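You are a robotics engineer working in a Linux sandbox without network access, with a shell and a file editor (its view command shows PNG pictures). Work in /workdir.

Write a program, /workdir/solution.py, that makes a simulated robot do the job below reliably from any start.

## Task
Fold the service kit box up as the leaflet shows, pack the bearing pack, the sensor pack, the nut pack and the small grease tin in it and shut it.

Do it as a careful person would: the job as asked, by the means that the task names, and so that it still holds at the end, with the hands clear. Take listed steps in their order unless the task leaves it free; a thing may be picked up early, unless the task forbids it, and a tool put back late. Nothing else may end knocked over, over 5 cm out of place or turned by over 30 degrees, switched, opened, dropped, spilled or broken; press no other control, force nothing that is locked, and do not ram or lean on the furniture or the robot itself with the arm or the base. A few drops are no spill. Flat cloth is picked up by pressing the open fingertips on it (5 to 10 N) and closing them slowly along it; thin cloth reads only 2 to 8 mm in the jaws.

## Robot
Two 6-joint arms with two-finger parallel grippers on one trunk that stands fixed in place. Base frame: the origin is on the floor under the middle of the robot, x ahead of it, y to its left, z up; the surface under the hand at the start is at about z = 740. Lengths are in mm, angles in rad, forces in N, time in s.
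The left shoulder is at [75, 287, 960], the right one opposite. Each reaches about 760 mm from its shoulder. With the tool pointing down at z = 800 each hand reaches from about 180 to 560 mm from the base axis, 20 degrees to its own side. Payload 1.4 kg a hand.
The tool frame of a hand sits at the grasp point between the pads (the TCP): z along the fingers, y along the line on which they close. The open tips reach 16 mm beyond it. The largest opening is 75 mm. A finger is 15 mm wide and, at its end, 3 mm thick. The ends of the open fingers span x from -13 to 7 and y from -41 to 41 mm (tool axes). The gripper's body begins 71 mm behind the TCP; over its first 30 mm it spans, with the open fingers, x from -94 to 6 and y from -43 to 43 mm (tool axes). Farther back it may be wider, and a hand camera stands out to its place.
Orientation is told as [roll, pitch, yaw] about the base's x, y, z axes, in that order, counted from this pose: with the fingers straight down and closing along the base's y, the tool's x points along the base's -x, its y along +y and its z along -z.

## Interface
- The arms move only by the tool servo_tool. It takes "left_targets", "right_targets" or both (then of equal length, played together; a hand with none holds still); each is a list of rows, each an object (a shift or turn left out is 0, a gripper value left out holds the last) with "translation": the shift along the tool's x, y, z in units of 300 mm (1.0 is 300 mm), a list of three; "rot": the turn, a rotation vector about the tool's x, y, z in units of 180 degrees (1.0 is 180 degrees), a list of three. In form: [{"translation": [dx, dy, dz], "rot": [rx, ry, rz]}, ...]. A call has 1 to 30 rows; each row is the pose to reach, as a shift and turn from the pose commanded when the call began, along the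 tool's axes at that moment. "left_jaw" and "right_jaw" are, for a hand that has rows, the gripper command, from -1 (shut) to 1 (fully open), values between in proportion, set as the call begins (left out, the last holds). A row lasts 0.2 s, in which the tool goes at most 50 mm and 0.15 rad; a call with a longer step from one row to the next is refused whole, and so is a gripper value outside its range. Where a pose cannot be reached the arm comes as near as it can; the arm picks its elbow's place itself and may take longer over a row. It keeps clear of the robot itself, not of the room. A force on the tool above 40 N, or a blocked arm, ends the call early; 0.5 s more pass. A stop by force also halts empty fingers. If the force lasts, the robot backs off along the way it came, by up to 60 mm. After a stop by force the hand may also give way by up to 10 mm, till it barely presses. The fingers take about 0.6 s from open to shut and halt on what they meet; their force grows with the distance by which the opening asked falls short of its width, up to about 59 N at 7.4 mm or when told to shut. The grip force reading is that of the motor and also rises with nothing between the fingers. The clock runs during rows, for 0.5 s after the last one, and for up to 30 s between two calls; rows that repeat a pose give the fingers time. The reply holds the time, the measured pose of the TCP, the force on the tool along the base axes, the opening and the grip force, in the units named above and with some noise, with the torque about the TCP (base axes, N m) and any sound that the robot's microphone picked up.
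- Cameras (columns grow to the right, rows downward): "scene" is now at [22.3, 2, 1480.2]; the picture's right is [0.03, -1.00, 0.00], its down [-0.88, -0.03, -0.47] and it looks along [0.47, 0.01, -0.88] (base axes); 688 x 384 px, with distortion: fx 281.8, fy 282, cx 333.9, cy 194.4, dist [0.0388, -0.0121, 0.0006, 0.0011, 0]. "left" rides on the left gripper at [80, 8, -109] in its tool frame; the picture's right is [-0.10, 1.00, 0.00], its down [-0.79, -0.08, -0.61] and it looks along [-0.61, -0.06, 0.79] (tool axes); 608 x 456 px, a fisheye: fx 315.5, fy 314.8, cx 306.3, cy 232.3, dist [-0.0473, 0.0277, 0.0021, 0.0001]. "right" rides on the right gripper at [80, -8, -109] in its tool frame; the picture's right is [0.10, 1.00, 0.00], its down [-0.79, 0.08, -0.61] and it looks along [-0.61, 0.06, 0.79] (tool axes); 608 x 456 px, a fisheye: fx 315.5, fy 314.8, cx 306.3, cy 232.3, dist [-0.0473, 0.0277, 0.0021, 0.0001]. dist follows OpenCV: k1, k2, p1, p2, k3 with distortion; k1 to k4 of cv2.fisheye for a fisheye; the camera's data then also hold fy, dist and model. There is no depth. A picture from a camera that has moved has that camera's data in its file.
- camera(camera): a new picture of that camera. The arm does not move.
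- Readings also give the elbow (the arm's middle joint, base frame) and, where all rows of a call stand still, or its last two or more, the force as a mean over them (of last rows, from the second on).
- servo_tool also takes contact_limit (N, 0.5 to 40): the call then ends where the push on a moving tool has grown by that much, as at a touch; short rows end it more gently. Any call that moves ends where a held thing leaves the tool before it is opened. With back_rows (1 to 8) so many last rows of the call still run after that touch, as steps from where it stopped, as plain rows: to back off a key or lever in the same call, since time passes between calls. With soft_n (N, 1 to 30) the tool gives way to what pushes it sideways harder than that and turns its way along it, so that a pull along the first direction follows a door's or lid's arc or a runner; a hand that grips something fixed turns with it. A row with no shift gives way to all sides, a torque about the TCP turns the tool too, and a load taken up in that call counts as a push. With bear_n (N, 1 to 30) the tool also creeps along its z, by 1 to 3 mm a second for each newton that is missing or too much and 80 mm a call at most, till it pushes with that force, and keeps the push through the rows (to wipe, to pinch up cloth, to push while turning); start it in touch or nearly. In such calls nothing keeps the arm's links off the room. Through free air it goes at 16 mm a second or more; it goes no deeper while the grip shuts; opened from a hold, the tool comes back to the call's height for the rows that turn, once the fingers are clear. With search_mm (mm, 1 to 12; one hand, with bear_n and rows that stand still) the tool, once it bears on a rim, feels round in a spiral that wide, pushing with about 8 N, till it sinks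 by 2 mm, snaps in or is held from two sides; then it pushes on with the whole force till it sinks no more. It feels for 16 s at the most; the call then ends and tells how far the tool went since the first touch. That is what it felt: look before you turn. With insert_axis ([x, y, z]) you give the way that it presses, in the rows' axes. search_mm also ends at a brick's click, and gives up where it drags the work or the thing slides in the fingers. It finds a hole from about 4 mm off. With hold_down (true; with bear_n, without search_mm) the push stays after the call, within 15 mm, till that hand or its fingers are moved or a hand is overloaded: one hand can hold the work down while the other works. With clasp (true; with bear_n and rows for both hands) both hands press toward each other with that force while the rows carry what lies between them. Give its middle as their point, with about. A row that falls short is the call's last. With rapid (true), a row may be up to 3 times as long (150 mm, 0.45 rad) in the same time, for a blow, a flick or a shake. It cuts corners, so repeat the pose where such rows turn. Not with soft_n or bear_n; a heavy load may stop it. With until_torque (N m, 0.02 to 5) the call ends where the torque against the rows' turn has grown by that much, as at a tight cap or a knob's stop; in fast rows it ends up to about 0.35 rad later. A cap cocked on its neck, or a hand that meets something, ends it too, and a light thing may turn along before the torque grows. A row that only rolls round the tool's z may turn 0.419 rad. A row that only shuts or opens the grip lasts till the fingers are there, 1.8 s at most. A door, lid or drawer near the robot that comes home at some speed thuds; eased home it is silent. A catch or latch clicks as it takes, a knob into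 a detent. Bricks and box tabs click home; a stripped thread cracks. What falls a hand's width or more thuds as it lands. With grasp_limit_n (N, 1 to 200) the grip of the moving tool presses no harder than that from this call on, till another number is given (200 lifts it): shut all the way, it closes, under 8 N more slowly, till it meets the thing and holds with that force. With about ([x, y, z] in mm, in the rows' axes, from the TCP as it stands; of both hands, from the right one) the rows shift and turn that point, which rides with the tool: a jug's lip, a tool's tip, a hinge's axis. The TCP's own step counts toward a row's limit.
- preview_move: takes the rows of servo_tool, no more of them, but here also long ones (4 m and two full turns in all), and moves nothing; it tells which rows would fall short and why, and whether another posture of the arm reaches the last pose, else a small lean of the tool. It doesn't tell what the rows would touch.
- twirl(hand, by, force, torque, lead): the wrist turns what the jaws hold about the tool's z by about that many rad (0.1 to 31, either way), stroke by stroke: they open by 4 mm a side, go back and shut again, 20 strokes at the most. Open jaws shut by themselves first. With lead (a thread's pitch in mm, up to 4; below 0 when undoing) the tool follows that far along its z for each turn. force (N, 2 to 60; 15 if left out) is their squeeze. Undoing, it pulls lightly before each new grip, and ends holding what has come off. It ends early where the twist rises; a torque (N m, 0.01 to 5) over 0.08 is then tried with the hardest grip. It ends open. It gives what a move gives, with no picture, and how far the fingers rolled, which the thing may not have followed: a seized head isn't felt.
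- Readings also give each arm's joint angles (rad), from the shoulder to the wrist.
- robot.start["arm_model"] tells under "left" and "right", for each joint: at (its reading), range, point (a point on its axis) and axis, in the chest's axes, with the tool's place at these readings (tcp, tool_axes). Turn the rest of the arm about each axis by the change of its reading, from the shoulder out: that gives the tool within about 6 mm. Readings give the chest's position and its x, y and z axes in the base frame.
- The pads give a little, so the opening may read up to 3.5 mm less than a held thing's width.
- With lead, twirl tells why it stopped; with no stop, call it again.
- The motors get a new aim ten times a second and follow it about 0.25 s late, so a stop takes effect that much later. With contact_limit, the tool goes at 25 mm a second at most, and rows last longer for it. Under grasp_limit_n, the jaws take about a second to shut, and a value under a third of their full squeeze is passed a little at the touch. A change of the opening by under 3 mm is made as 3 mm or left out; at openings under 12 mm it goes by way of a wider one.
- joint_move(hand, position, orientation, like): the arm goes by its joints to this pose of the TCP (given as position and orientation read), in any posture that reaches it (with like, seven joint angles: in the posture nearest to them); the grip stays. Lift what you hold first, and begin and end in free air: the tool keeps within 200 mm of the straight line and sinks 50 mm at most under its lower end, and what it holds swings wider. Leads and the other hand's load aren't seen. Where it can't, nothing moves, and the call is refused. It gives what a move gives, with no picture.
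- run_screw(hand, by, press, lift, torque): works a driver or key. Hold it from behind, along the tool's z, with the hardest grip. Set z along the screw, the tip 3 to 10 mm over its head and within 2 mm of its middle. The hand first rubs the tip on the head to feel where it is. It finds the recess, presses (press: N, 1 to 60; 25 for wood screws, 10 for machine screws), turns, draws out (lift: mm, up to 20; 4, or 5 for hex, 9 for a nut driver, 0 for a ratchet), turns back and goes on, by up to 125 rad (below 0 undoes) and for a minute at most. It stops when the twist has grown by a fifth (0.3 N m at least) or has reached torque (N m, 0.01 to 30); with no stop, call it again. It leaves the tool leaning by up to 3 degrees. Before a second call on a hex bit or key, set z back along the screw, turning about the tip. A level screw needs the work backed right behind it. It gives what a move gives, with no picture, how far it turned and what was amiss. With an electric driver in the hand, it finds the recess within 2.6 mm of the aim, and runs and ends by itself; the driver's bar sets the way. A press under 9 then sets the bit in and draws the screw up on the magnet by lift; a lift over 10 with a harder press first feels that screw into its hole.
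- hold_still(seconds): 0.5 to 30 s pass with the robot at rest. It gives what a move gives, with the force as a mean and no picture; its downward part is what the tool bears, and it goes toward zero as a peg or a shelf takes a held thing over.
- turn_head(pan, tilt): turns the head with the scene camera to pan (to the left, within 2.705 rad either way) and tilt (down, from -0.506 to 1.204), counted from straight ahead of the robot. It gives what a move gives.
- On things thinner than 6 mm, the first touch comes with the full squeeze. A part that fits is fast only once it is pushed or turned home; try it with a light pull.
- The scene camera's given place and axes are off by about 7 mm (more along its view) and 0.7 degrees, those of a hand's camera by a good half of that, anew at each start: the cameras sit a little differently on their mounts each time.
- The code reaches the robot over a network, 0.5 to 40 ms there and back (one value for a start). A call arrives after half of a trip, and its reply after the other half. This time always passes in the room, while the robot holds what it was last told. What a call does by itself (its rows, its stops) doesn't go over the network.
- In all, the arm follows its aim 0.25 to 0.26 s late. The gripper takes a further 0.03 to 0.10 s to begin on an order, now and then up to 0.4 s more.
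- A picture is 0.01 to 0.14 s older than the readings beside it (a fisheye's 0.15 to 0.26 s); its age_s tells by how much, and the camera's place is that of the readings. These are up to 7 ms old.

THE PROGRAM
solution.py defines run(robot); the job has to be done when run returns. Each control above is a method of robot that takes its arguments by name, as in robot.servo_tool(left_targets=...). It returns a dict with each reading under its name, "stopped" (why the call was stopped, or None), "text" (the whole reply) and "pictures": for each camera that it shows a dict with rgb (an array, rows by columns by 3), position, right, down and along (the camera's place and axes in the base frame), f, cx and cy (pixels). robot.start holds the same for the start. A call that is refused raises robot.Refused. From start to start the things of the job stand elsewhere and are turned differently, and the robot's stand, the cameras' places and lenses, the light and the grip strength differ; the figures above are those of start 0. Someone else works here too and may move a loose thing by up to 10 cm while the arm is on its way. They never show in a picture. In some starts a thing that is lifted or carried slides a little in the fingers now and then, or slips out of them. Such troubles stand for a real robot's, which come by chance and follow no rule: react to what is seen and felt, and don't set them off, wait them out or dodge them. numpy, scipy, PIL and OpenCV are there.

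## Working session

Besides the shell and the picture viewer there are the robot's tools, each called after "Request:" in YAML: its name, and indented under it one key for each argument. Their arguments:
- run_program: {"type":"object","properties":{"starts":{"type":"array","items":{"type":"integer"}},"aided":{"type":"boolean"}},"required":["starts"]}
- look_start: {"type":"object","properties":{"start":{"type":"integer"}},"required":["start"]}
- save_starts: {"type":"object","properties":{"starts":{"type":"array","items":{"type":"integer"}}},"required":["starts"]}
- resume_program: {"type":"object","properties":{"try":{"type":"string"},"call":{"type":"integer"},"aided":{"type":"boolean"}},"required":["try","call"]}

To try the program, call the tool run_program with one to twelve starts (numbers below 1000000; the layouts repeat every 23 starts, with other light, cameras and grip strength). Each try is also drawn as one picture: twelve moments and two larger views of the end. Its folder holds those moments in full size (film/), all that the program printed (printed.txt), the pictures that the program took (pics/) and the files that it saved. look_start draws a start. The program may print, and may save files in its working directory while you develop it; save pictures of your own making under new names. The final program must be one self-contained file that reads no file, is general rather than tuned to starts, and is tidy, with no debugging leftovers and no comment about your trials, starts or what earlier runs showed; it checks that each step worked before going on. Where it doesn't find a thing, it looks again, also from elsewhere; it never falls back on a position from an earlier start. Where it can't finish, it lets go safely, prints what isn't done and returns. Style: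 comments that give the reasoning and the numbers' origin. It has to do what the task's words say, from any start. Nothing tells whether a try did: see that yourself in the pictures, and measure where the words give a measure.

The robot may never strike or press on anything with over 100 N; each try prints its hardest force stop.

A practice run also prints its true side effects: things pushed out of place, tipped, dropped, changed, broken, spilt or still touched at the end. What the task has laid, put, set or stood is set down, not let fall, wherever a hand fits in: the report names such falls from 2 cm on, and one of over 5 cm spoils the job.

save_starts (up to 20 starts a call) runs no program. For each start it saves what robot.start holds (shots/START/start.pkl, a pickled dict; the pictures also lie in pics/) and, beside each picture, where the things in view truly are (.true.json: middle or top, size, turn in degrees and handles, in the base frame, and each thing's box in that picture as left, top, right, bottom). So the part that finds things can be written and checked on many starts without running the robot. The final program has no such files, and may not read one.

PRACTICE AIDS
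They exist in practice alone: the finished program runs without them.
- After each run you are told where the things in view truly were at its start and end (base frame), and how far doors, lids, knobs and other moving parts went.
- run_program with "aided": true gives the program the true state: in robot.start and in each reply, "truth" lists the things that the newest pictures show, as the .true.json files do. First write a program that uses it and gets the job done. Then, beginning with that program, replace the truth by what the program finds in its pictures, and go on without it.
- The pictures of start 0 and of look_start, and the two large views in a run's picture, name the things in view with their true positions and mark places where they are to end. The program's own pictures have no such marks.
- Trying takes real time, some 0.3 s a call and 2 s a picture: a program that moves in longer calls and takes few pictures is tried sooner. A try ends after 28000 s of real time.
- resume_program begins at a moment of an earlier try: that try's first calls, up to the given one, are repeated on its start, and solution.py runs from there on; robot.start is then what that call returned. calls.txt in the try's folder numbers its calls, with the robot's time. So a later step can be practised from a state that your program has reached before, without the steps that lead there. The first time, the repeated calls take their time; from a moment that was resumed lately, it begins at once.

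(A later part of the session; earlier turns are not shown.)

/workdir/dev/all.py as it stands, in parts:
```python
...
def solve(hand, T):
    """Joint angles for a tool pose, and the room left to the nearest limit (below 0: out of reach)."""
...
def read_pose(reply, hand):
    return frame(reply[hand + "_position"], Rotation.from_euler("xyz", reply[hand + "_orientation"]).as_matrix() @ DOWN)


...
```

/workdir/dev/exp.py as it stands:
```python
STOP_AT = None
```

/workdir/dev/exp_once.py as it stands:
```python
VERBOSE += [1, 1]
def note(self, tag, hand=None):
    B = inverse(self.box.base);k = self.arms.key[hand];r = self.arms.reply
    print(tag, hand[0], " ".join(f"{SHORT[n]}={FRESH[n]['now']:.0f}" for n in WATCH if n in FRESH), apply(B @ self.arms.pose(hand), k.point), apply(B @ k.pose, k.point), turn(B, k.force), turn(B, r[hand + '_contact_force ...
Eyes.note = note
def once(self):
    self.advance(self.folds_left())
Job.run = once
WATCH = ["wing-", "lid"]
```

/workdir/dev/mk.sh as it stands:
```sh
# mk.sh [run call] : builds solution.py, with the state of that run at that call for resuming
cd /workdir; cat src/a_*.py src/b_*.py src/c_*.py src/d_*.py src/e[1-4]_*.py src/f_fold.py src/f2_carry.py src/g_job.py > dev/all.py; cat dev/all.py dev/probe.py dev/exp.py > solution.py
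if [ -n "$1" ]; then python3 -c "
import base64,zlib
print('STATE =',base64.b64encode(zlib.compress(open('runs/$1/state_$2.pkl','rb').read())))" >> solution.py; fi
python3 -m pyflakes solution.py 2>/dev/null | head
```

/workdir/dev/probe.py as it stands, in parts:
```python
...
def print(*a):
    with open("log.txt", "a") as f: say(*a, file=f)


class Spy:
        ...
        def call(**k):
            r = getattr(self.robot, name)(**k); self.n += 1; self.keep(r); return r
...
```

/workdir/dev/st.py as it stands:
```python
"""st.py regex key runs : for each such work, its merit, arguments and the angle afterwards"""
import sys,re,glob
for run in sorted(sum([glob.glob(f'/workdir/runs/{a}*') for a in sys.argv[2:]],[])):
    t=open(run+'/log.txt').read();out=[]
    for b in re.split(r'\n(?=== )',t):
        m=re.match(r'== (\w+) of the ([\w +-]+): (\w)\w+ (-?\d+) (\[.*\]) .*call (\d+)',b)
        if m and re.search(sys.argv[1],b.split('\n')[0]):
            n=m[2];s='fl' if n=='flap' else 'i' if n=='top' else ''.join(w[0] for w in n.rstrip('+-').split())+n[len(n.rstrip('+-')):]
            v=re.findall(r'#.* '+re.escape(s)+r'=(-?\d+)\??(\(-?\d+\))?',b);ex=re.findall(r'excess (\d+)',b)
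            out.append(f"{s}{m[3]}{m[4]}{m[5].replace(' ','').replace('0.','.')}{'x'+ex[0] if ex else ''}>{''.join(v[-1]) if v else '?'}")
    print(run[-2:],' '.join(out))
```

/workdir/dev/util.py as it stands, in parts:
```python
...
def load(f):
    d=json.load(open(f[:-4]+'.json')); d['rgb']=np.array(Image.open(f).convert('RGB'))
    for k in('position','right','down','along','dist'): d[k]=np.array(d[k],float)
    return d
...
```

```bash
cd /workdir && python3 dev/st.py "sweep of the wing" 103; python3 dev/st.py "sweep of the side" 103 | grep "^6[16]"; grep -B3 "not held" runs/103_start*/log.txt | grep -v "^--\|#" | cut -c6-200; sed -n '/== shut/,$p' runs/103_start63/log.txt | cut -c1-170 | head -24
```

```text
50 w+l8[16,[.1,-.2,-1.0]]>86(86) w-l31[-37,[.3,.0,-1.0]]>92(92)
58 
60 w+l8[16,[.1,-.2,-1.0]]>88(87) w-l15[-37,[.0,.0,-1.0]]>92(93)
61 w-l31[-37,[.3,.0,-1.0]]>91(92) w+l6[16,[.3,.0,-1.0]]>92(91)
62 w-l32[-16,[.3,.0,-1.0]]>56(56) w-l32[-16,[.3,.0,-1.0]]>55(56) w-l32[-16,[.3,.0,-1.0]]>55(56) w-l25[-16,[.2,-.4,-.9]]>55(56) w-l27[-37,[.1,-.2,-1.0]]>62(62) w-l31[-16,[.3,.0,-1.0]]>92(93) w+l8[16,[.1,-.2,-1.0]]>90(89)
63 w-l33[-16,[.3,.0,-1.0]]>95(95) w+l30[16,[-.1,-.2,-1.0]]>92(93)
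64 w-l31[-37,[.3,.0,-1.0]]>94(93) w+l30[16,[-.1,-.2,-1.0]]>94(93)
65 w-l31[-37,[.3,.0,-1.0]]>93(92) w+l6[16,[.3,.0,-1.0]]>95(94)
66 w+l10[37,[.1,.2,-1.0]]>90(88) w-l31[-37,[.3,.0,-1.0]]>97(96)
67 w+l21[16,[.0,.0,-1.0]]>92(90) w-l8[-37,[-.1,-.2,-1.0]]>68(69) w-l23[-37,[.1,-.2,-1.0]]>68(69) w-l23[-37,[.1,-.2,-1.0]]>72(72) w-l20[-37,[.1,-.2,-1.0]]>72(72) w-l20[-37,[.1,-.2,-1.0]]>92(93)
68 w-l29[-16,[.1,-.2,-1.0]]>100(98) w+l31[16,[-.1,-.2,-1.0]]>95(94)
76 w+l9[16,[.1,-.2,-1.0]]>95(94) w-l18[-37,[.0,.0,-1.0]]>94(94)
61 s-l37[0,[.3,.0,-1.0]]>52(52) s-l36[0,[.3,.0,-1.0]]>83(83) s+l31[47,[-.1,-.2,-1.0]]>82(83)
66 s-l37[0,[.3,.0,-1.0]]>55(54) s-l36[0,[.1,.2,-1.0]]>83(85) s+l32[47,[-.1,-.2,-1.0]]>82(83)
103_start50/log.txt--- carry call 671 1479s real 1989s box [405.7  14.8 -10.2]
103_start50/log.txt-== carry small grease tin: right z [ 0.  0. -1.] [ 298.7 -198.4] -> [440.2 -13.8 743. ] call 671
103_start50/log.txt-grasp 1496s call 678  | r [ -62.2 -227.7    2.1] want [ -65.9 -229.1    2. ] F [-0.7 -0.6  5.1] w 0.0 2.4
103_start50/log.txt:small grease tin: it is not held
103_start60/log.txt-== carry bearing pack: right z [ 0.   0.3 -1. ] [ 578.  -269.6] -> [444.3  29.  743. ] call 665
103_start60/log.txt-grasp 1332s call 672 fl=69 be-=81 | r [ 188.3 -264.6    4. ] want [ 182.7 -264.8    3.6] F [0.8 0.3 3. ] w 0.0 23.7
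103_start60/log.txt:bearing pack: it is not held
103_start62/log.txt--- carry call 865 1874s real 2305s box [406.   51.6 -10.1]
103_start62/log.txt-== carry bearing pack: right z [ 0.  0. -1.] [ 558. -240.] -> [363.8  36.8 743. ] call 865
103_start62/log.txt-grasp 1890s call 872 be-=83 | r [ 198.8 -256.7    1.5] want [ 199.1 -257.6    2. ] F [-0.2  0.5  0.3] w 0.0 20.9
103_start62/log.txt:bearing pack: it is not held
103_start66/log.txt--- carry call 113 211s real 200s box [500.1 273.   28.1]
103_start66/log.txt-== carry nut pack: right z [ 0.  0. -1.] [372.9  11.1] -> [ 500. -300.  740.] call 113
103_start66/log.txt-grasp 232s call 119  | r [-234.2 -175.2    2.1] want [-234.6 -173.4    2. ] F [-1.6 -0.   0.7] w 0.0 24.1
103_start66/log.txt:nut pack: it is not held
== shut of the lid: left 27 [1, 12] 0 call 771
STOP  ['row 7 (row 7: joint 4 at its end (1 is at the shoulder); short by 3.0 mm and 0.0 rad)']
shut of the lid: the left hand is held up
  #114 r 1597s 68/68 d[0.6 1.1 0. ] e[4 7 1] b=59?(59) l=50?(50) fl=67?(68)
  #115 l 1597s 0/0 d[0. 0. 0.] e[4 7 1] b=59(59) l=50(50) fl=67(68)
-- advance call 803 1597s real 1803s box [405.5  24.   18.6]
== shut of the lid: left 27 [1, 12] 0 call 803
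  #117 l 1610s 0/0 LOST d[0. 0. 0.] e[3 8 1] b=59(31) l=50(30)
  #118 s 1610s 63/65 e[3 9 1] b=28?(31) l=34?(30) fl=63?(68) be+=111?(90) w+=93?(90) be-=111? w-=59?(94)
shut of the lid: the box is not folded as it was
  #119 r 1616s 67/72 d[-0.6  1.6 -0. ] e[4 8 0] b=17?(29) l=47(29) fl=59(68) be+=95?(90) w+=89(90) be-=92?(89) w-=99(94)
  #120 l 1616s 0/0 d[0. 0. 0.] e[4 8 0] b=20(29) l=47(29) fl=59(68) be+=95(90) be-=93(89)
-- advance call 818 1616s real 1830s box [405.1  24.9  18.5]
== shut of the lid: left 21 [1, 0] 0 call 818
  #121 r 1620s 111/117 d[ 0.3 -2.1 -0.2] e[3 9 1] b=19(29) l=45(29) fl=59(68)
  #122 l 1628s 26/83 LOST d[0. 0. 0.] e[3 9 1] b=19(29) l=45(29) fl=59(68)
  #123 s 1628s 170/172 e[3 9 0] b=22(29) l=38(29) fl=59(68)
  #124 r 1666s 109/114 d[-0.9  2.2  0. ] e[5 8 0] fl=57(68)
  #125 r 1668s 62/63 d[ 0.2 -0.2 -0. ] e[5 8 0] fl=57(68)
in 1690s call 880 l=76 fl=92 be+=89 be-=89 w-=94 | r [-19.4 -63.3  73.1] want [-20.  -61.9  73.9] F [-0.3 -2.5  0.8] w 0.0 43.2
in 1698s call 887 l=79 fl=100 be+=90 be-=89 w-=94 | r [-20.2 -63.   62.8] want [-20.  -63.2  64.2] F [-0.6 -2.   0.4] w 0.0 42.9
in 1704s call 894 l=85 fl=92 be+=89 be-=89 w-=94 | r [-20.5 -64.9  56.1] want [-20.  -64.8  57.4] F [ 2.4 -3.2 -0.5] w 0.0 42.9
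  #126 r 1707s 87/87 d[ 0.5 -0.1  0.1] e[5 8 0] fl=91?(91)
  #127 r 1710s 91/91 d[-0.3  0.1 -0.1] e[5 8 0] fl=91?(91)
```

```bash
cd /workdir && grep -h "== sweep of the wing-" runs/103_start62/log.txt runs/103_start67/log.txt; grep -h "== sweep of the side-" runs/103_start61/log.txt runs/103_start66/log.txt;  cp dev/exp_once.py dev/exp.py; echo 'WATCH=["side-"]' >> dev/exp.py; sh dev/mk.sh 103_start61 $(grep -h "== sweep of the side-" runs/103_start61/log.txt | head -1 | sed 's/.*call //')
```

```text
== sweep of the wing-: left 32 [-16, [0.3, 0.0, -1.0]] (40, 190) call 487
== sweep of the wing-: left 32 [-16, [0.3, 0.0, -1.0]] (40, 190) call 535
== sweep of the wing-: left 32 [-16, [0.3, 0.0, -1.0]] (40, 190) call 580
== sweep of the wing-: left 25 [-16, [0.2, -0.4, -0.9]] (0, 160) call 625
== sweep of the wing-: left 27 [-37, [0.1, -0.2, -1.0]] (0, 160) call 666
== sweep of the wing-: left 31 [-16, [0.3, 0.0, -1.0]] (40, 190) call 709
== sweep of the wing-: left 8 [-37, [-0.1, -0.2, -1.0]] (40, 160) call 524
== sweep of the wing-: left 23 [-37, [0.1, -0.2, -1.0]] (40, 160) call 571
== sweep of the wing-: left 23 [-37, [0.1, -0.2, -1.0]] (40, 160) call 611
== sweep of the wing-: left 20 [-37, [0.1, -0.2, -1.0]] (40, 160) call 651
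== sweep of the wing-: left 20 [-37, [0.1, -0.2, -1.0]] (40, 160) call 689
== sweep of the side-: left 37 [0, [0.3, 0.0, -1.0]] (-50, -158) call 37
== sweep of the side-: left 36 [0, [0.3, 0.0, -1.0]] (-50, -158) call 74
== sweep of the side-: left 37 [0, [0.3, 0.0, -1.0]] (-50, -158) call 35
== sweep of the side-: left 36 [0, [0.1, 0.2, -1.0]] (-50, -158) call 69
```

Request:
resume_program:
  try: "103_start61"
  call: 37
  aided: true

```text
start 61: the program ran to its end; ended at 164 s after 49 calls; force stops 0; side effects: none; picture: runs/104_start61/film.png
truly, at the start (base frame, mm): service kit box middle [555.0, 146.0, 741.0], turned 37.0 degrees; bearing pack middle [614.0, -122.0, 749.0], turned 105.0 degrees; service kit box inside top [554.0, 147.0, 743.0], turned 37.0 degrees; sensor pack middle [524.0, -108.0, 749.0], turned 12.0 degrees; nut pack middle [429.0, -121.0, 749.0], turned 7.0 degrees; small grease tin middle [369.0, -261.0, 749.0], turned -106.0 degrees; service kit box left back ear middle [400.0, 156.0, 741.0], turned to 0.0 degrees (shut 90.0, open 0.0); service kit box left front ear middle [524.0, -7.0, 741.0], turned to -0.0 degrees (shut 90.0, open 0.0); service kit box left lid wing middle [347.0, 243.0, 741.0], turned to 0.0 degrees (shut 90.0, open 0.0); service kit box left side middle [461.0, 75.0, 741.0], turned to 0.0 degrees (shut 90.0, open 0.0); service kit box back wall middle [493.0, 227.0, 741.0], turned to -0.0 degrees (shut 90.0, open 0.0); service kit box lid middle [434.0, 304.0, 741.0], turned to 0.0 degrees (shut 90.0, open 0.0); service kit box wall top middle [634.0, 41.0, 741.0], turned to -0.0 degrees (shut 90.0, open 0.0); service kit box lid flap middle [378.0, 378.0, 741.0], turned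 to 0.0 degrees (shut 90.0, open 0.0); service kit box inner wall middle [651.0, 19.0, 741.0], turned to -0.0 degrees (shut 90.0, open 0.0); service kit box front wall middle [617.0, 64.0, 741.0], turned to -0.0 degrees (shut 90.0, open 0.0)
truly, at the end (base frame, mm): service kit box middle [558.0, 147.0, 742.0], turned 36.0 degrees; bearing pack middle [614.0, -122.0, 749.0], turned 105.0 degrees; service kit box inside top [557.0, 148.0, 743.0], turned 36.0 degrees; sensor pack middle [524.0, -108.0, 749.0], turned 12.0 degrees; nut pack middle [429.0, -121.0, 749.0], turned 7.0 degrees; small grease tin middle [369.0, -261.0, 749.0], turned -106.0 degrees; service kit box left side middle [471.0, 83.0, 762.0], turned to 50.9 degrees (shut 90.0, open 0.0); service kit box left front ear middle [532.0, 0.0, 762.0], turned to 0.0 degrees (shut 90.0, open 0.0); service kit box left back ear middle [411.0, 165.0, 761.0], turned to 0.0 degrees (shut 90.0, open 0.0); service kit box inner wall middle [652.0, 18.0, 742.0], turned to 0.4 degrees (shut 90.0, open 0.0); service kit box wall top middle [635.0, 41.0, 742.0], turned to -0.0 degrees (shut 90.0, open 0.0); service kit box front wall middle [618.0, 64.0, 742.0], turned to -0.5 degrees (shut 90.0, open 0.0); service kit box back wall middle [497.0, 229.0, 742.0], turned to -0.1 degrees (shut 90.0, open 0.0); service kit box left lid wing middle [352.0, 247.0, 742.0], turned to 0.0 degrees (shut 90.0, open 0.0); service kit box right front ear middle [713.0, 133.0, 742.0], turned to 0.8 degrees (shut 90.0, open 0.0); service kit box lid middle [440.0, 308.0, 742.0], turned to 0.1 degrees (shut 90.0, open 0.0)
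truly, parts that move: service kit box left back ear turns from 90 (shut) to 0 (open) degrees: 0 at the start, 0 to 0 on the way, 0 at the end; service kit box left front ear turns from 90 (shut) to 0 (open) degrees: -0 at the start, -0 to -0 on the way, 0 at the end; service kit box left lid wing turns from 90 (shut) to 0 (open) degrees: 0 at the start, 0 to 0 on the way, 0 at the end; service kit box left side turns from 90 (shut) to 0 (open) degrees: 0 at the start, 0 to 95.6 on the way, 50.9 at the end; service kit box back wall turns from 90 (shut) to 0 (open) degrees: -0 at the start, -2 to -0 on the way, -0.1 at the end; service kit box lid turns from 90 (shut) to 0 (open) degrees: 0 at the start, -0.8 to 0.1 on the way, 0.1 at the end; service kit box wall top turns from 90 (shut) to 0 (open) degrees: -0 at the start, -0.2 to 2.6 on the way, -0 at the end; service kit box lid flap turns from 90 (shut) to 0 (open) degrees: 0 at the start, 0 to 0 on the way, 0 at the end
DONE
end call 86 164s real 97s cpu 12s
```

```bash
cd /workdir && grep "^==\|steer" runs/104_start61/log.txt | cut -c1-150; cd dev; export OMP_NUM_THREADS=1 OPENBLAS_NUM_THREADS=1; cat > _t.py <<'E'
import pickle,re,sys,glob,numpy as np
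exec(open('all.py').read())
np.set_printoptions(precision=1,suppress=True)
for run in ('103_start62','103_start67','103_start61','103_start66','103_start63','103_start68'):
    E=[]
    with open(f'../runs/{run}/log.pkl','rb') as f:
        while True:
            try: e=pickle.load(f);E.append((e[0],e[2]))
            except EOFError: break
    s=open(f'../runs/{run}/log.txt').read()
    for m in re.finditer(r'== sweep of the (wing-|side-): (.*?) call(.*?)(?=\n-- |\Z)',s,re.S):
        g=re.findall(r'#(\d+) l .* [ws]-=(\d+)',m.group(3))[-1];r=E[int(g[0])-1][1];T=read_pose(r,'left')
        print(run[-2:],m.group(1),m.group(2),g[1],'x',T[:3,0],'q',solve('left',T)[0])
E
python3 _t.py
```

```text
== sweep of the side-: left 37 [0, [0.3, 0.0, -1.0]] (-50, -158) call 37
steer 3.6+0.0 lag -4.7 give 6.1 l s-=28 [-136.1   -0.4   16.5] [-139.2   -2.6   12.9] [ 6.2 -0.   0.3] [-6.1  0.4  1. ] 0.0
steer 3.6-0.5 lag 4.4 give 6.7 l s-=32 [-134.5   -0.3   20.5] [-130.7   -2.6   22.9] [ 5.  -0.  -0.9] [-5.9  0.4 -0.6] 0.0
steer 3.6-0.1 lag 9.0 give 6.9 l s-=42 [-129.    -0.5   28.3] [-120.    -2.5   30.6] [ 4.3 -0.  -0.7] [-5.3 -1.9 -0.8] 0.0
steer 3.6+0.8 lag 5.4 give 6.9 l s-=47 [-126.1   -0.3   30.5] [-120.    -2.5   30.6] [ 5.1 -0.  -0.2] [-6.9  0.4  0.6] 0.0
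steer 3.9+0.6 lag -0.9 give 6.4 l s-=71 [-108.5   -0.6   41.8] [-107.8   -1.2   35. ] [ 4.5 -0.   0.4] [-5.9  0.5  0.8] 0.0
steer 4.3+0.2 lag -3.7 give 5.5 l s-=90 [-94.   -1.3  42.6] [-97.9  -0.   36.1] [ 4.4  0.  -0.1] [-2.4  0.9  1.5] 0.0
steer 4.3-0.3 lag 2.7 give 4.3 l s-=93 [-91.9   2.   33. ] [-88.1   0.   36.3] [ 3.8 -0.  -1.1] [-4.7  0.3  0.3] 0.0
steer 4.3+0.1 lag 5.1 give 3.3 l s-=96 [-90.9   3.7  23. ] [-78.6   0.   33.8] [ 3.7 -0.  -2.2] [-4.1 -2.   0.5] 0.0
steer 4.3+0.5 lag 5.3 give 2.7 l s-=92 [-92.2   5.1  14.3] [-70.   -0.   28.7] [ 3.3 -0.  -3.4] [-7.9  0.9  3.3] 0.0
steer 4.3+0.7 lag 3.9 give 2.7 l s-=87 [-93.4   4.9   8.6] [-63.3   0.   21.5] [ 2.5  0.  -4.3] [-7.3  2.3  4.7] 0.0
steer 4.3+1.7 lag 3.7 give 2.7 l s-=87 [-93.3   5.1   8.5] [-63.3   0.   21.5] [ 3.   0.  -5.2] [-7.4  0.9  3.4] 0.0
steer 4.3+2.7 lag 3.4 give 2.7 l s-=87 [-93.    5.2   8.3] [-63.3   0.   21.5] [ 3.5 -0.  -6. ] [-7.5 -0.8  3.3] 0.0
steer 4.3+3.6 lag -2.6 give 2.7 l s-=87 [-92.1   7.6   1.9] [-63.3   0.   21.5] [ 3.9 -0.  -6.8] [-7.2 -1.   3.1] 0.0
62 side- left 27 [-47, [-0.0, -0.5, -0.9]] (0, -102) 83 x [ 0.1 -0.9  0.5] q [-0.5  0.4  2.1  0.8  1.1  1.1]
62 wing- left 32 [-16, [0.3, 0.0, -1.0]] (40, 190) 56 x [ 0.1 -1.   0. ] q [-0.1 -0.1  2.5  0.4  1.6  1.5]
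62 wing- left 32 [-16, [0.3, 0.0, -1.0]] (40, 190) 55 x [ 0.1 -1.   0. ] q [-0.1 -0.1  2.5  0.4  1.6  1.5]
62 wing- left 32 [-16, [0.3, 0.0, -1.0]] (40, 190) 55 x [ 0.1 -1.   0. ] q [-0.1 -0.1  2.5  0.4  1.6  1.5]
62 wing- left 25 [-16, [0.2, -0.4, -0.9]] (0, 160) 55 x [ 0.1  0.9 -0.4] q [-0.2 -0.1  2.5  0.4  1.1 -1.7]
62 wing- left 27 [-37, [0.1, -0.2, -1.0]] (0, 160) 62 x [ 0.  -1.   0.2] q [-0.3  0.2  2.3  0.6  1.3  1.3]
62 wing- left 31 [-16, [0.3, 0.0, -1.0]] (40, 190) 92 x [ 0.1 -1.   0. ] q [-0.1 -0.1  2.5  0.4  1.6  1.5]
67 side- left 38 [0, [0.3, 0.0, -1.0]] (-50, -158) 83 x [0. 1. 0.] q [ 0.7  0.4  2.   0.6  1.7 -0.9]
67 wing- left 8 [-37, [-0.1, -0.2, -1.0]] (40, 160) 68 x [ 0.  -1.   0.2] q [-0.1  0.2  2.2  0.8  1.4  1.5]
67 wing- left 23 [-37, [0.1, -0.2, -1.0]] (40, 160) 68 x [ 0.   1.  -0.2] q [ 0.3 -0.1  2.5  0.6  1.4 -1.3]
67 wing- left 23 [-37, [0.1, -0.2, -1.0]] (40, 160) 72 x [ 0.   1.  -0.2] q [ 0.3 -0.1  2.5  0.6  1.4 -1.3]
67 wing- left 20 [-37, [0.1, -0.2, -1.0]] (40, 160) 72 x [ 0.   1.  -0.2] q [ 0.3 -0.1  2.5  0.6  1.4 -1.3]
67 wing- left 20 [-37, [0.1, -0.2, -1.0]] (40, 160) 92 x [-0.  -1.   0.2] q [-0.1 -0.1  2.5  0.6  1.4  1.5]
61 side- left 37 [0, [0.3, 0.0, -1.0]] (-50, -158) 52 x [0.6 0.8 0.2] q [ 0.7  0.6  1.7  0.6  1.7 -1.6]
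61 side- left 36 [0, [0.3, 0.0, -1.0]] (-50, -158) 83 x [-0.   1.  -0.1] q [ 0.7  0.7  1.5  0.7  1.7 -0.9]
61 wing- left 31 [-37, [0.3, 0.0, -1.0]] (-40, 190) 91 x [ 0. -1. -0.] q [-0.2 -0.1  2.5  0.4  1.5  1.4]
66 side- left 37 [0, [0.3, 0.0, -1.0]] (-50, -158) 55 x [-0.   1.  -0.1] q [ 0.5  0.2  2.2  0.4  1.7 -1.1]
66 side- left 36 [0, [0.1, 0.2, -1.0]] (-50, -158) 83 x [-0.1  1.   0.2] q [ 0.5  0.5  1.9  0.7  1.8 -1. ]
66 wing- left 31 [-37, [0.3, 0.0, -1.0]] (0, 160) 97 x [ 0. -1.  0.] q [-0.1 -0.1  2.5  0.4  1.5  1.5]
63 side- left 6 [47, [-0.1, -0.2, -1.0]] (-50, -158) 82 x [ 0.   1.  -0.2] q [ 0.1  0.2  2.2  0.9  1.3 -1.6]
63 wing- left 33 [-16, [0.3, 0.0, -1.0]] (40, 190) 95 x [-0.1 -1.  -0. ] q [-0.1  0.   2.4  0.5  1.6  1.4]
68 side- right 38 [0, [0.1, 0.2, -1.0]] (0, 102) 86 x [-0.8 -0.6  0. ] q [-0.1  0.4  2.1  0.4  1.1  0.7]
68 wing- left 29 [-16, [0.1, -0.2, -1.0]] (0, 160) 100 x [-0.1 -1.   0.2] q [-0.1  0.1  2.4  0.5  1.3  1.4]
```

```bash
cd /workdir && wc -l src/*.py && cat src/d_space.py
```

```text
   281 src/a_geom.py
   117 src/b_box.py
   175 src/c_arms.py
   265 src/d_space.py
   116 src/e1_picture.py
   216 src/e2_belief.py
    98 src/e3_things.py
   219 src/e4_eyes.py
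   121 src/f2_carry.py
   554 src/f_fold.py
   395 src/g_job.py
  2557 total


# ---------------------------------------------------------------- keeping clear

class Step:
    """A key of a hand, with its opening, the box as it then is, and the panels that its fingers may touch.

    The hand gets there at `speed` (mm/s) and `spin` (degrees/s), and stays for `hold` seconds. With `grip` (N) the
    fingers shut on the way; `opening` then is the width that they are expected to stop at. Along `steer` the key's
    force is only a guess, to be corrected by where the hand gets to, and at once if it lags by more than `slack` (mm).
    An `exact` step is corrected till the hand is there; at one that `weighs`, the force is read, and what it has in
    excess is taken off the next steps' pressing.
    """

    def __init__(self, key, opening, box, touching=(), speed=60, spin=35, grip=None, hold=0, steer=None, slack=np.inf, exact=False, weighs=False):
        self.key, self.opening, self.box, self.touching = key, opening, box, list(touching)
        self.speed, self.spin, self.grip, self.hold = speed, spin, grip, hold
        self.steer, self.slack, self.exact, self.weighs = steer, slack, exact, weighs

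    def runs_into(self, other):
        """Whether the next step may follow in the same move."""
        return (not (self.hold or self.exact or self.weighs) and other.steer is None and (self.grip or other.opening == self.opening)
                and (other.speed, other.spin, other.grip) == (self.speed, self.spin, self.grip))


def drawn_out(step, way, box=None):
    """The step that has the fingers drawn back along their length."""
    return Step(step.key.shifted(-way * step.key.pose[:3, 2]), step.opening, box or step.box)


def self_clearance(balls, other):
    """The gap beyond what the robot itself insists on: 30 mm to its trunk, 22 between the hands, 62 between the links."""
    least = trunk_gap(balls) - 30
    if other is None:
        return least
    return min(least, ball_gap(*(b + (b > 30) * (0, 0, 0, 20) for b in (balls, other))) - 22)


class Space:
    def __init__(self, arms, eyes):
        self.arms, self.eyes = arms, eyes
        self.grip = dict.fromkeys(HANDS, 200)
        self.chance = np.random.default_rng(0)

    def body(self, hand):
        return arm_balls(hand, self.arms.goal[hand], self.arms.opening(hand))

    def clearance(self, hand, q, pose, opening, box, touching=(), other=None):
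        """The least gap between an arm and all else, beyond the margin that each thing needs."""
        balls = arm_balls(hand, q, opening)
        least = self_clearance(balls, other)
        tool = hand_balls(hand, opening)
        balls[:len(tool)] = place_balls(pose, tool)
        fingers = 2 * len(FINGER)
        gaps = np.vstack([box.gaps(balls), balls[:, 2] - balls[:, 3] - TABLE, self.eyes.other_gaps(balls)])
        gaps[np.append(among(touching), ["table" in touching, False]), :len(tool) if "body" in touching else fingers] = np.inf
        return min(least, gaps[:, :fingers].min() - 2, gaps[:, fingers:].min() - 8)

    def postures(self, hand, key):
        """The motor angles for a key, those that are aimed at to get its force, and the room to the limits."""
        q, room = self.arms.joints_for(hand, key.pose)
        if room < 0 or not key.force.any():
            return q, q, room
        aim = q + joint_torques(hand, q, key.force, key.point) / STIFFNESS
        return q, aim, min(room, joint_room(aim) + 0.04, 0.5 - abs(aim - q).max())

    def ease(self, hand, steps, other=None, at_least=0):
        """How comfortably a hand can do these steps: 0 just about, 45 at best; None if worse than at_least."""
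        joints, reach, clear = [], 25, 20
        for step in steps:
            q, aim, room = self.postures(hand, step.key)
            reach = min(reach, 100 * room - 4)
            if reach < 0 or reach + clear < at_least or (joints and abs(q - joints[-1][0]).max() > 2):
                return None
            joints.append((q, aim))
        for (q, aim), step in zip(joints, steps):
            clear = min(clear, self.clearance(hand, q, step.key.pose, step.opening, step.box, step.touching, other))
            if aim is not q:
                # The robot judges its own body's safety by the aim.
                clear = min(clear, self_clearance(arm_balls(hand, aim, step.opening), other))
            if clear < 0 or reach + clear < at_least:
                return None
        return reach + clear

    def choose(self, hand, options, plan, other=None, merit=-np.inf):
        """Of the options (cost, arguments of plan), the best one's steps, arguments and merit; None if none has this merit."""
        best = None
        for cost, arguments in sorted(options, key=lambda option: option[0]):
            if 45 - cost <= merit:
                break
            steps = plan(*arguments)
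            ease = self.ease(hand, steps, other, merit + cost)
            if ease is not None:
                merit = ease - cost
                best = steps, arguments, merit
        return best

    def swept(self, hand, steps):
        return np.vstack([arm_balls(hand, q, step.opening) for step in steps
                          for q in self.postures(hand, step.key)[:1 + step.key.force.any()]])

    def route(self, hand, goal, opening):
        """Joint angles that lead clear of everything to the goal: straight, or by two trees that grow together."""
        start, other, errors = self.arms.goal[hand], self.body(OTHER[hand]), self.eyes.errors(hand)

        def gap(q):
            return self.clearance(hand, q, true_pose(hand, q, errors), opening, self.eyes.box, (), other)

        ends = [(q, gap(q)) for q in (start, goal)]

        def free(a, b):
            for s in self.chance.permutation(np.linspace(0, 1, int(abs(b - a).max() / 0.04) + 2)):
                q = a + (b - a) * s
                # The margin is 15 mm, but grows from what the two ends have: quickly, if such a way is to be found.
                if gap(q) < min(15, *(clear - 2 + (60 if attempt < 60 else 15) * abs(q - end).max() for end, clear in ends)):
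                    return False
            return True

        trees = [[start]], [[goal]]
        for attempt in range(400):
            first, second = trees[attempt % 2], trees[1 - attempt % 2]
            if attempt:
                lift = self.chance.uniform(0, 0.5) * np.array([0, -1, 0, 1, 0, 0])
                q = first[0][0] + (second[0][0] - first[0][0]) * self.chance.uniform(0, 0.6) + lift
                q = np.clip(q + self.chance.normal(0, 0.05 + attempt / 400, 6), Q_LOW + 0.05, Q_HIGH - 0.05)
                branch = min(first, key=lambda path: np.linalg.norm(path[-1] - q))
                if not free(branch[-1], q):
                    continue
                first.append(branch + [q])
            for branch in sorted(second, key=lambda path: np.linalg.norm(path[-1] - first[-1][-1]))[:2]:
                if free(first[-1][-1], branch[-1]):
                    path = (first[-1] + branch[::-1])[::-1 if attempt % 2 else 1]
                    short = [0]
                    while short[-1] < len(path) - 1:
                        short.append(next(i for i in range(len(path) - 1, 0, -1)
                                          if i == short[-1] + 1 or free(path[short[-1]], path[i])))
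                    return [path[i] for i in short[1:]]
        raise Trouble(f"the {hand} arm finds no free way")

    def travel(self, hand, pose, opening):
        """Take a hand through free air to a pose."""
        for _ in range(3):
            goal, room = self.arms.joints_for(hand, pose)
            if room < 0:
                raise Trouble(f"a pose is out of the {hand} arm's reach")
            path = self.route(hand, goal, max(opening, self.arms.opening(hand)))
            if self.arms.move_joints(hand, path, {hand: opening} if opening != self.arms.jaw[hand] else None):
                return
        raise Trouble(f"the {hand} arm is stopped on its way")

    def approach(self, hand, plan, arguments):
        """Go to where a plan begins and look: gives its steps for the box as the hand's own camera sees it."""
        before = self.eyes.box
        first = plan(before, *arguments)[0]
        self.travel(hand, first.key.pose, first.opening)
        self.confirm(hand, before.base)
        if max(abs(before.angles[name] - self.eyes.box.angles[name]) for name in CREASES) > 15:
            raise Trouble("the box is not folded as it was")
        steps = plan(self.eyes.box, *arguments)
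        steps[0].exact = True
        return steps

    def finds_box(self, hand, base):
        """Look with a hand's camera; True if the box is still about there."""
        self.eyes.glance(hand)
        if self.eyes.lost:
            # Seen from close by, one panel that is off its angle can spoil the whole fit.
            self.eyes.glance("scene")
        shift, angle = separation(base, self.eyes.box.base)
        return not self.eyes.lost and shift < 15 and angle < 0.1

    def confirm(self, hand, base):
        if not self.finds_box(hand, base):
            raise Trouble("the box is not where it was")

    def withdraw(self, hand, way=55):
        """Stop pressing, let go, and draw the fingers out along their length, or else upward."""
        key = self.arms.aim(hand).pushing((0, 0, 0))
        holds = self.arms.jaw[hand] < self.arms.opening(hand) - 1.5
        self.arms.move(jaws={hand: min(self.arms.opening(hand) + 16, 75)} if holds else None, rest=4 if holds else 0, **{hand: key})
        for shift in (-way * key.pose[:3, 2], way * UP, way * unit(shoulder(hand) + 300 * UP - key.pose[:3, 3])):
            if self.arms.joints_for(hand, key.shifted(shift).pose)[1] > 0.02:
                return self.arms.move(**{hand: key.shifted(shift)})

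    def perform(self, hand, steps):
        """Do steps, as many as may be in one move; True if none was stopped."""
        keys, extra, excess = [], 0.0, 0.0
        for step, following in zip(steps, steps[1:] + [None]):
            if step.steer is not None:
                extra = self.steer(hand, step, extra)
                continue
            keys.append(step.key.pushing(step.key.force + UP * np.clip(-step.key.force[2], 0, excess)))
            jaw = 0 if step.grip else step.opening
            grip = step.grip or 200              # 200 N lifts the limit
            changes = abs(jaw - self.arms.jaw[hand]) > 1 or grip != self.grip[hand]
            if VERBOSE: following = None  # DEV
            if not changes and following and step.runs_into(following):
                continue
            self.grip[hand] = grip
            if not self.arms.move(step.speed, step.spin, {hand: jaw} if changes else None, grip if changes else None,
                                  (7 if step.grip else 3) if changes else 1, **{hand: keys}):
                return False
            keys = []
            if VERBOSE: self.eyes.note(f"step {steps.index(step)}", hand)  # DEV
            if step.weighs:
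                # In a stiff posture a few mm of error make many newtons. The reading's friction accounts for 3 N.
                excess = np.clip(self.arms.reply[hand + "_contact_force"][2] + step.key.force[2] - 3, 0, 16)
                if excess: print(f"excess {excess:.0f}")  # DEV
            if step.exact:
                self.arms.settle(hand)
                if VERBOSE: self.eyes.note("exact", hand)  # DEV
            if step.hold:
                self.arms.wait(step.hold)
                self.eyes.note("held", hand)  # DEV
        return True

    def steer(self, hand, step, extra):
        """Push with the step's force and `extra` newtons more; return the extra for the next step."""
        key, guess = step.key, step.key.force @ step.steer
        for pause in [0] + ([step.hold / 3] * 3 if step.hold else [0] * 5):
            self.arms.move(step.speed, step.spin, rest=1 + int(pause / ROW_TIME), **{hand: key.pushing(key.force + extra * step.steer)})
            lag = self.arms.lag(hand) @ step.steer
            give = 1000 * (joint_torques(hand, self.arms.goal[hand], step.steer, key.point) ** 2 / STIFFNESS).sum()
            if len(VERBOSE) > 1: self.eyes.note(f"steer {guess:.1f}{extra:+.1f} lag {lag:.1f} give {give:.1f}", hand)  # DEV
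            extra = np.clip(extra + 0.7 * lag / max(give, 1), -guess, guess + 2)
            if lag < step.slack and not step.hold:
                break
        # Too little is soon made good, but too much would fling the hand over the panel's edge.
        return min(extra, 0.4 * extra)

    def view(self, hand, target, wanted):
        """Bring a hand's camera to look at a point along about this direction; False if it cannot."""
        lens, now = self.eyes.belief.mount[hand][:3, 3], self.arms.pose(hand)
        gaze = unit((-0.35, 0, 0.94))          # in the tool's frame: just above the fingers in the picture

        def plan(R, distance):
            return [Step(Key(frame(target - R @ (lens + distance * gaze), R)), 75, self.eyes.box)]

        options = [(np.degrees(np.arccos(np.clip(R @ gaze @ unit(wanted), -1, 1))) / 1.5 + 4 * separation(now, frame(R=R))[1] + (distance - 290) / 12,
                    (R, distance)) for _, R in leanings(np.eye(4), UP, 0) for distance in (290, 370, 470)]
        choice = self.choose(hand, options, plan)
        if choice is not None:
            self.make_room(hand, choice[0])
            self.travel(hand, choice[0][0].key.pose, 75)
        return choice is not None

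    def make_room(self, hand, steps):
        if self_clearance(self.body(OTHER[hand]), self.swept(hand, steps)) < 15:
            self.park(OTHER[hand])

    def park(self, hand):
        """Out to its own side, where it hides nothing from the head's camera and leaves the other arm room."""
        self.travel(hand, true_pose(hand, np.array([-0.6, 0.3, 1.45, 1.35, 1.55, 0]), self.eyes.errors(hand)), self.arms.jaw[hand])


def leanings(base, towards, tilt):
    """Tool orientations with their cost; free of cost is leaning the fingers by `tilt` degrees along `towards`."""
    wanted = unit(towards) * sin(tilt) - UP * cos(tilt)
    options = []
    for lean, count in ((0, 1), (15, 6), (30, 12), (45, 12)):
        for around in np.arange(count) * 360 / count:
            z = np.array([sin(lean) * cos(around), sin(lean) * sin(around), -cos(lean)])
            cost = np.degrees(np.arccos(np.clip(z @ wanted, -1, 1))) / 3
            options += [(cost, base[:3, :3] @ axes(z, (cos(roll), sin(roll), 0))) for roll in range(0, 360, 45)]
    return options
```

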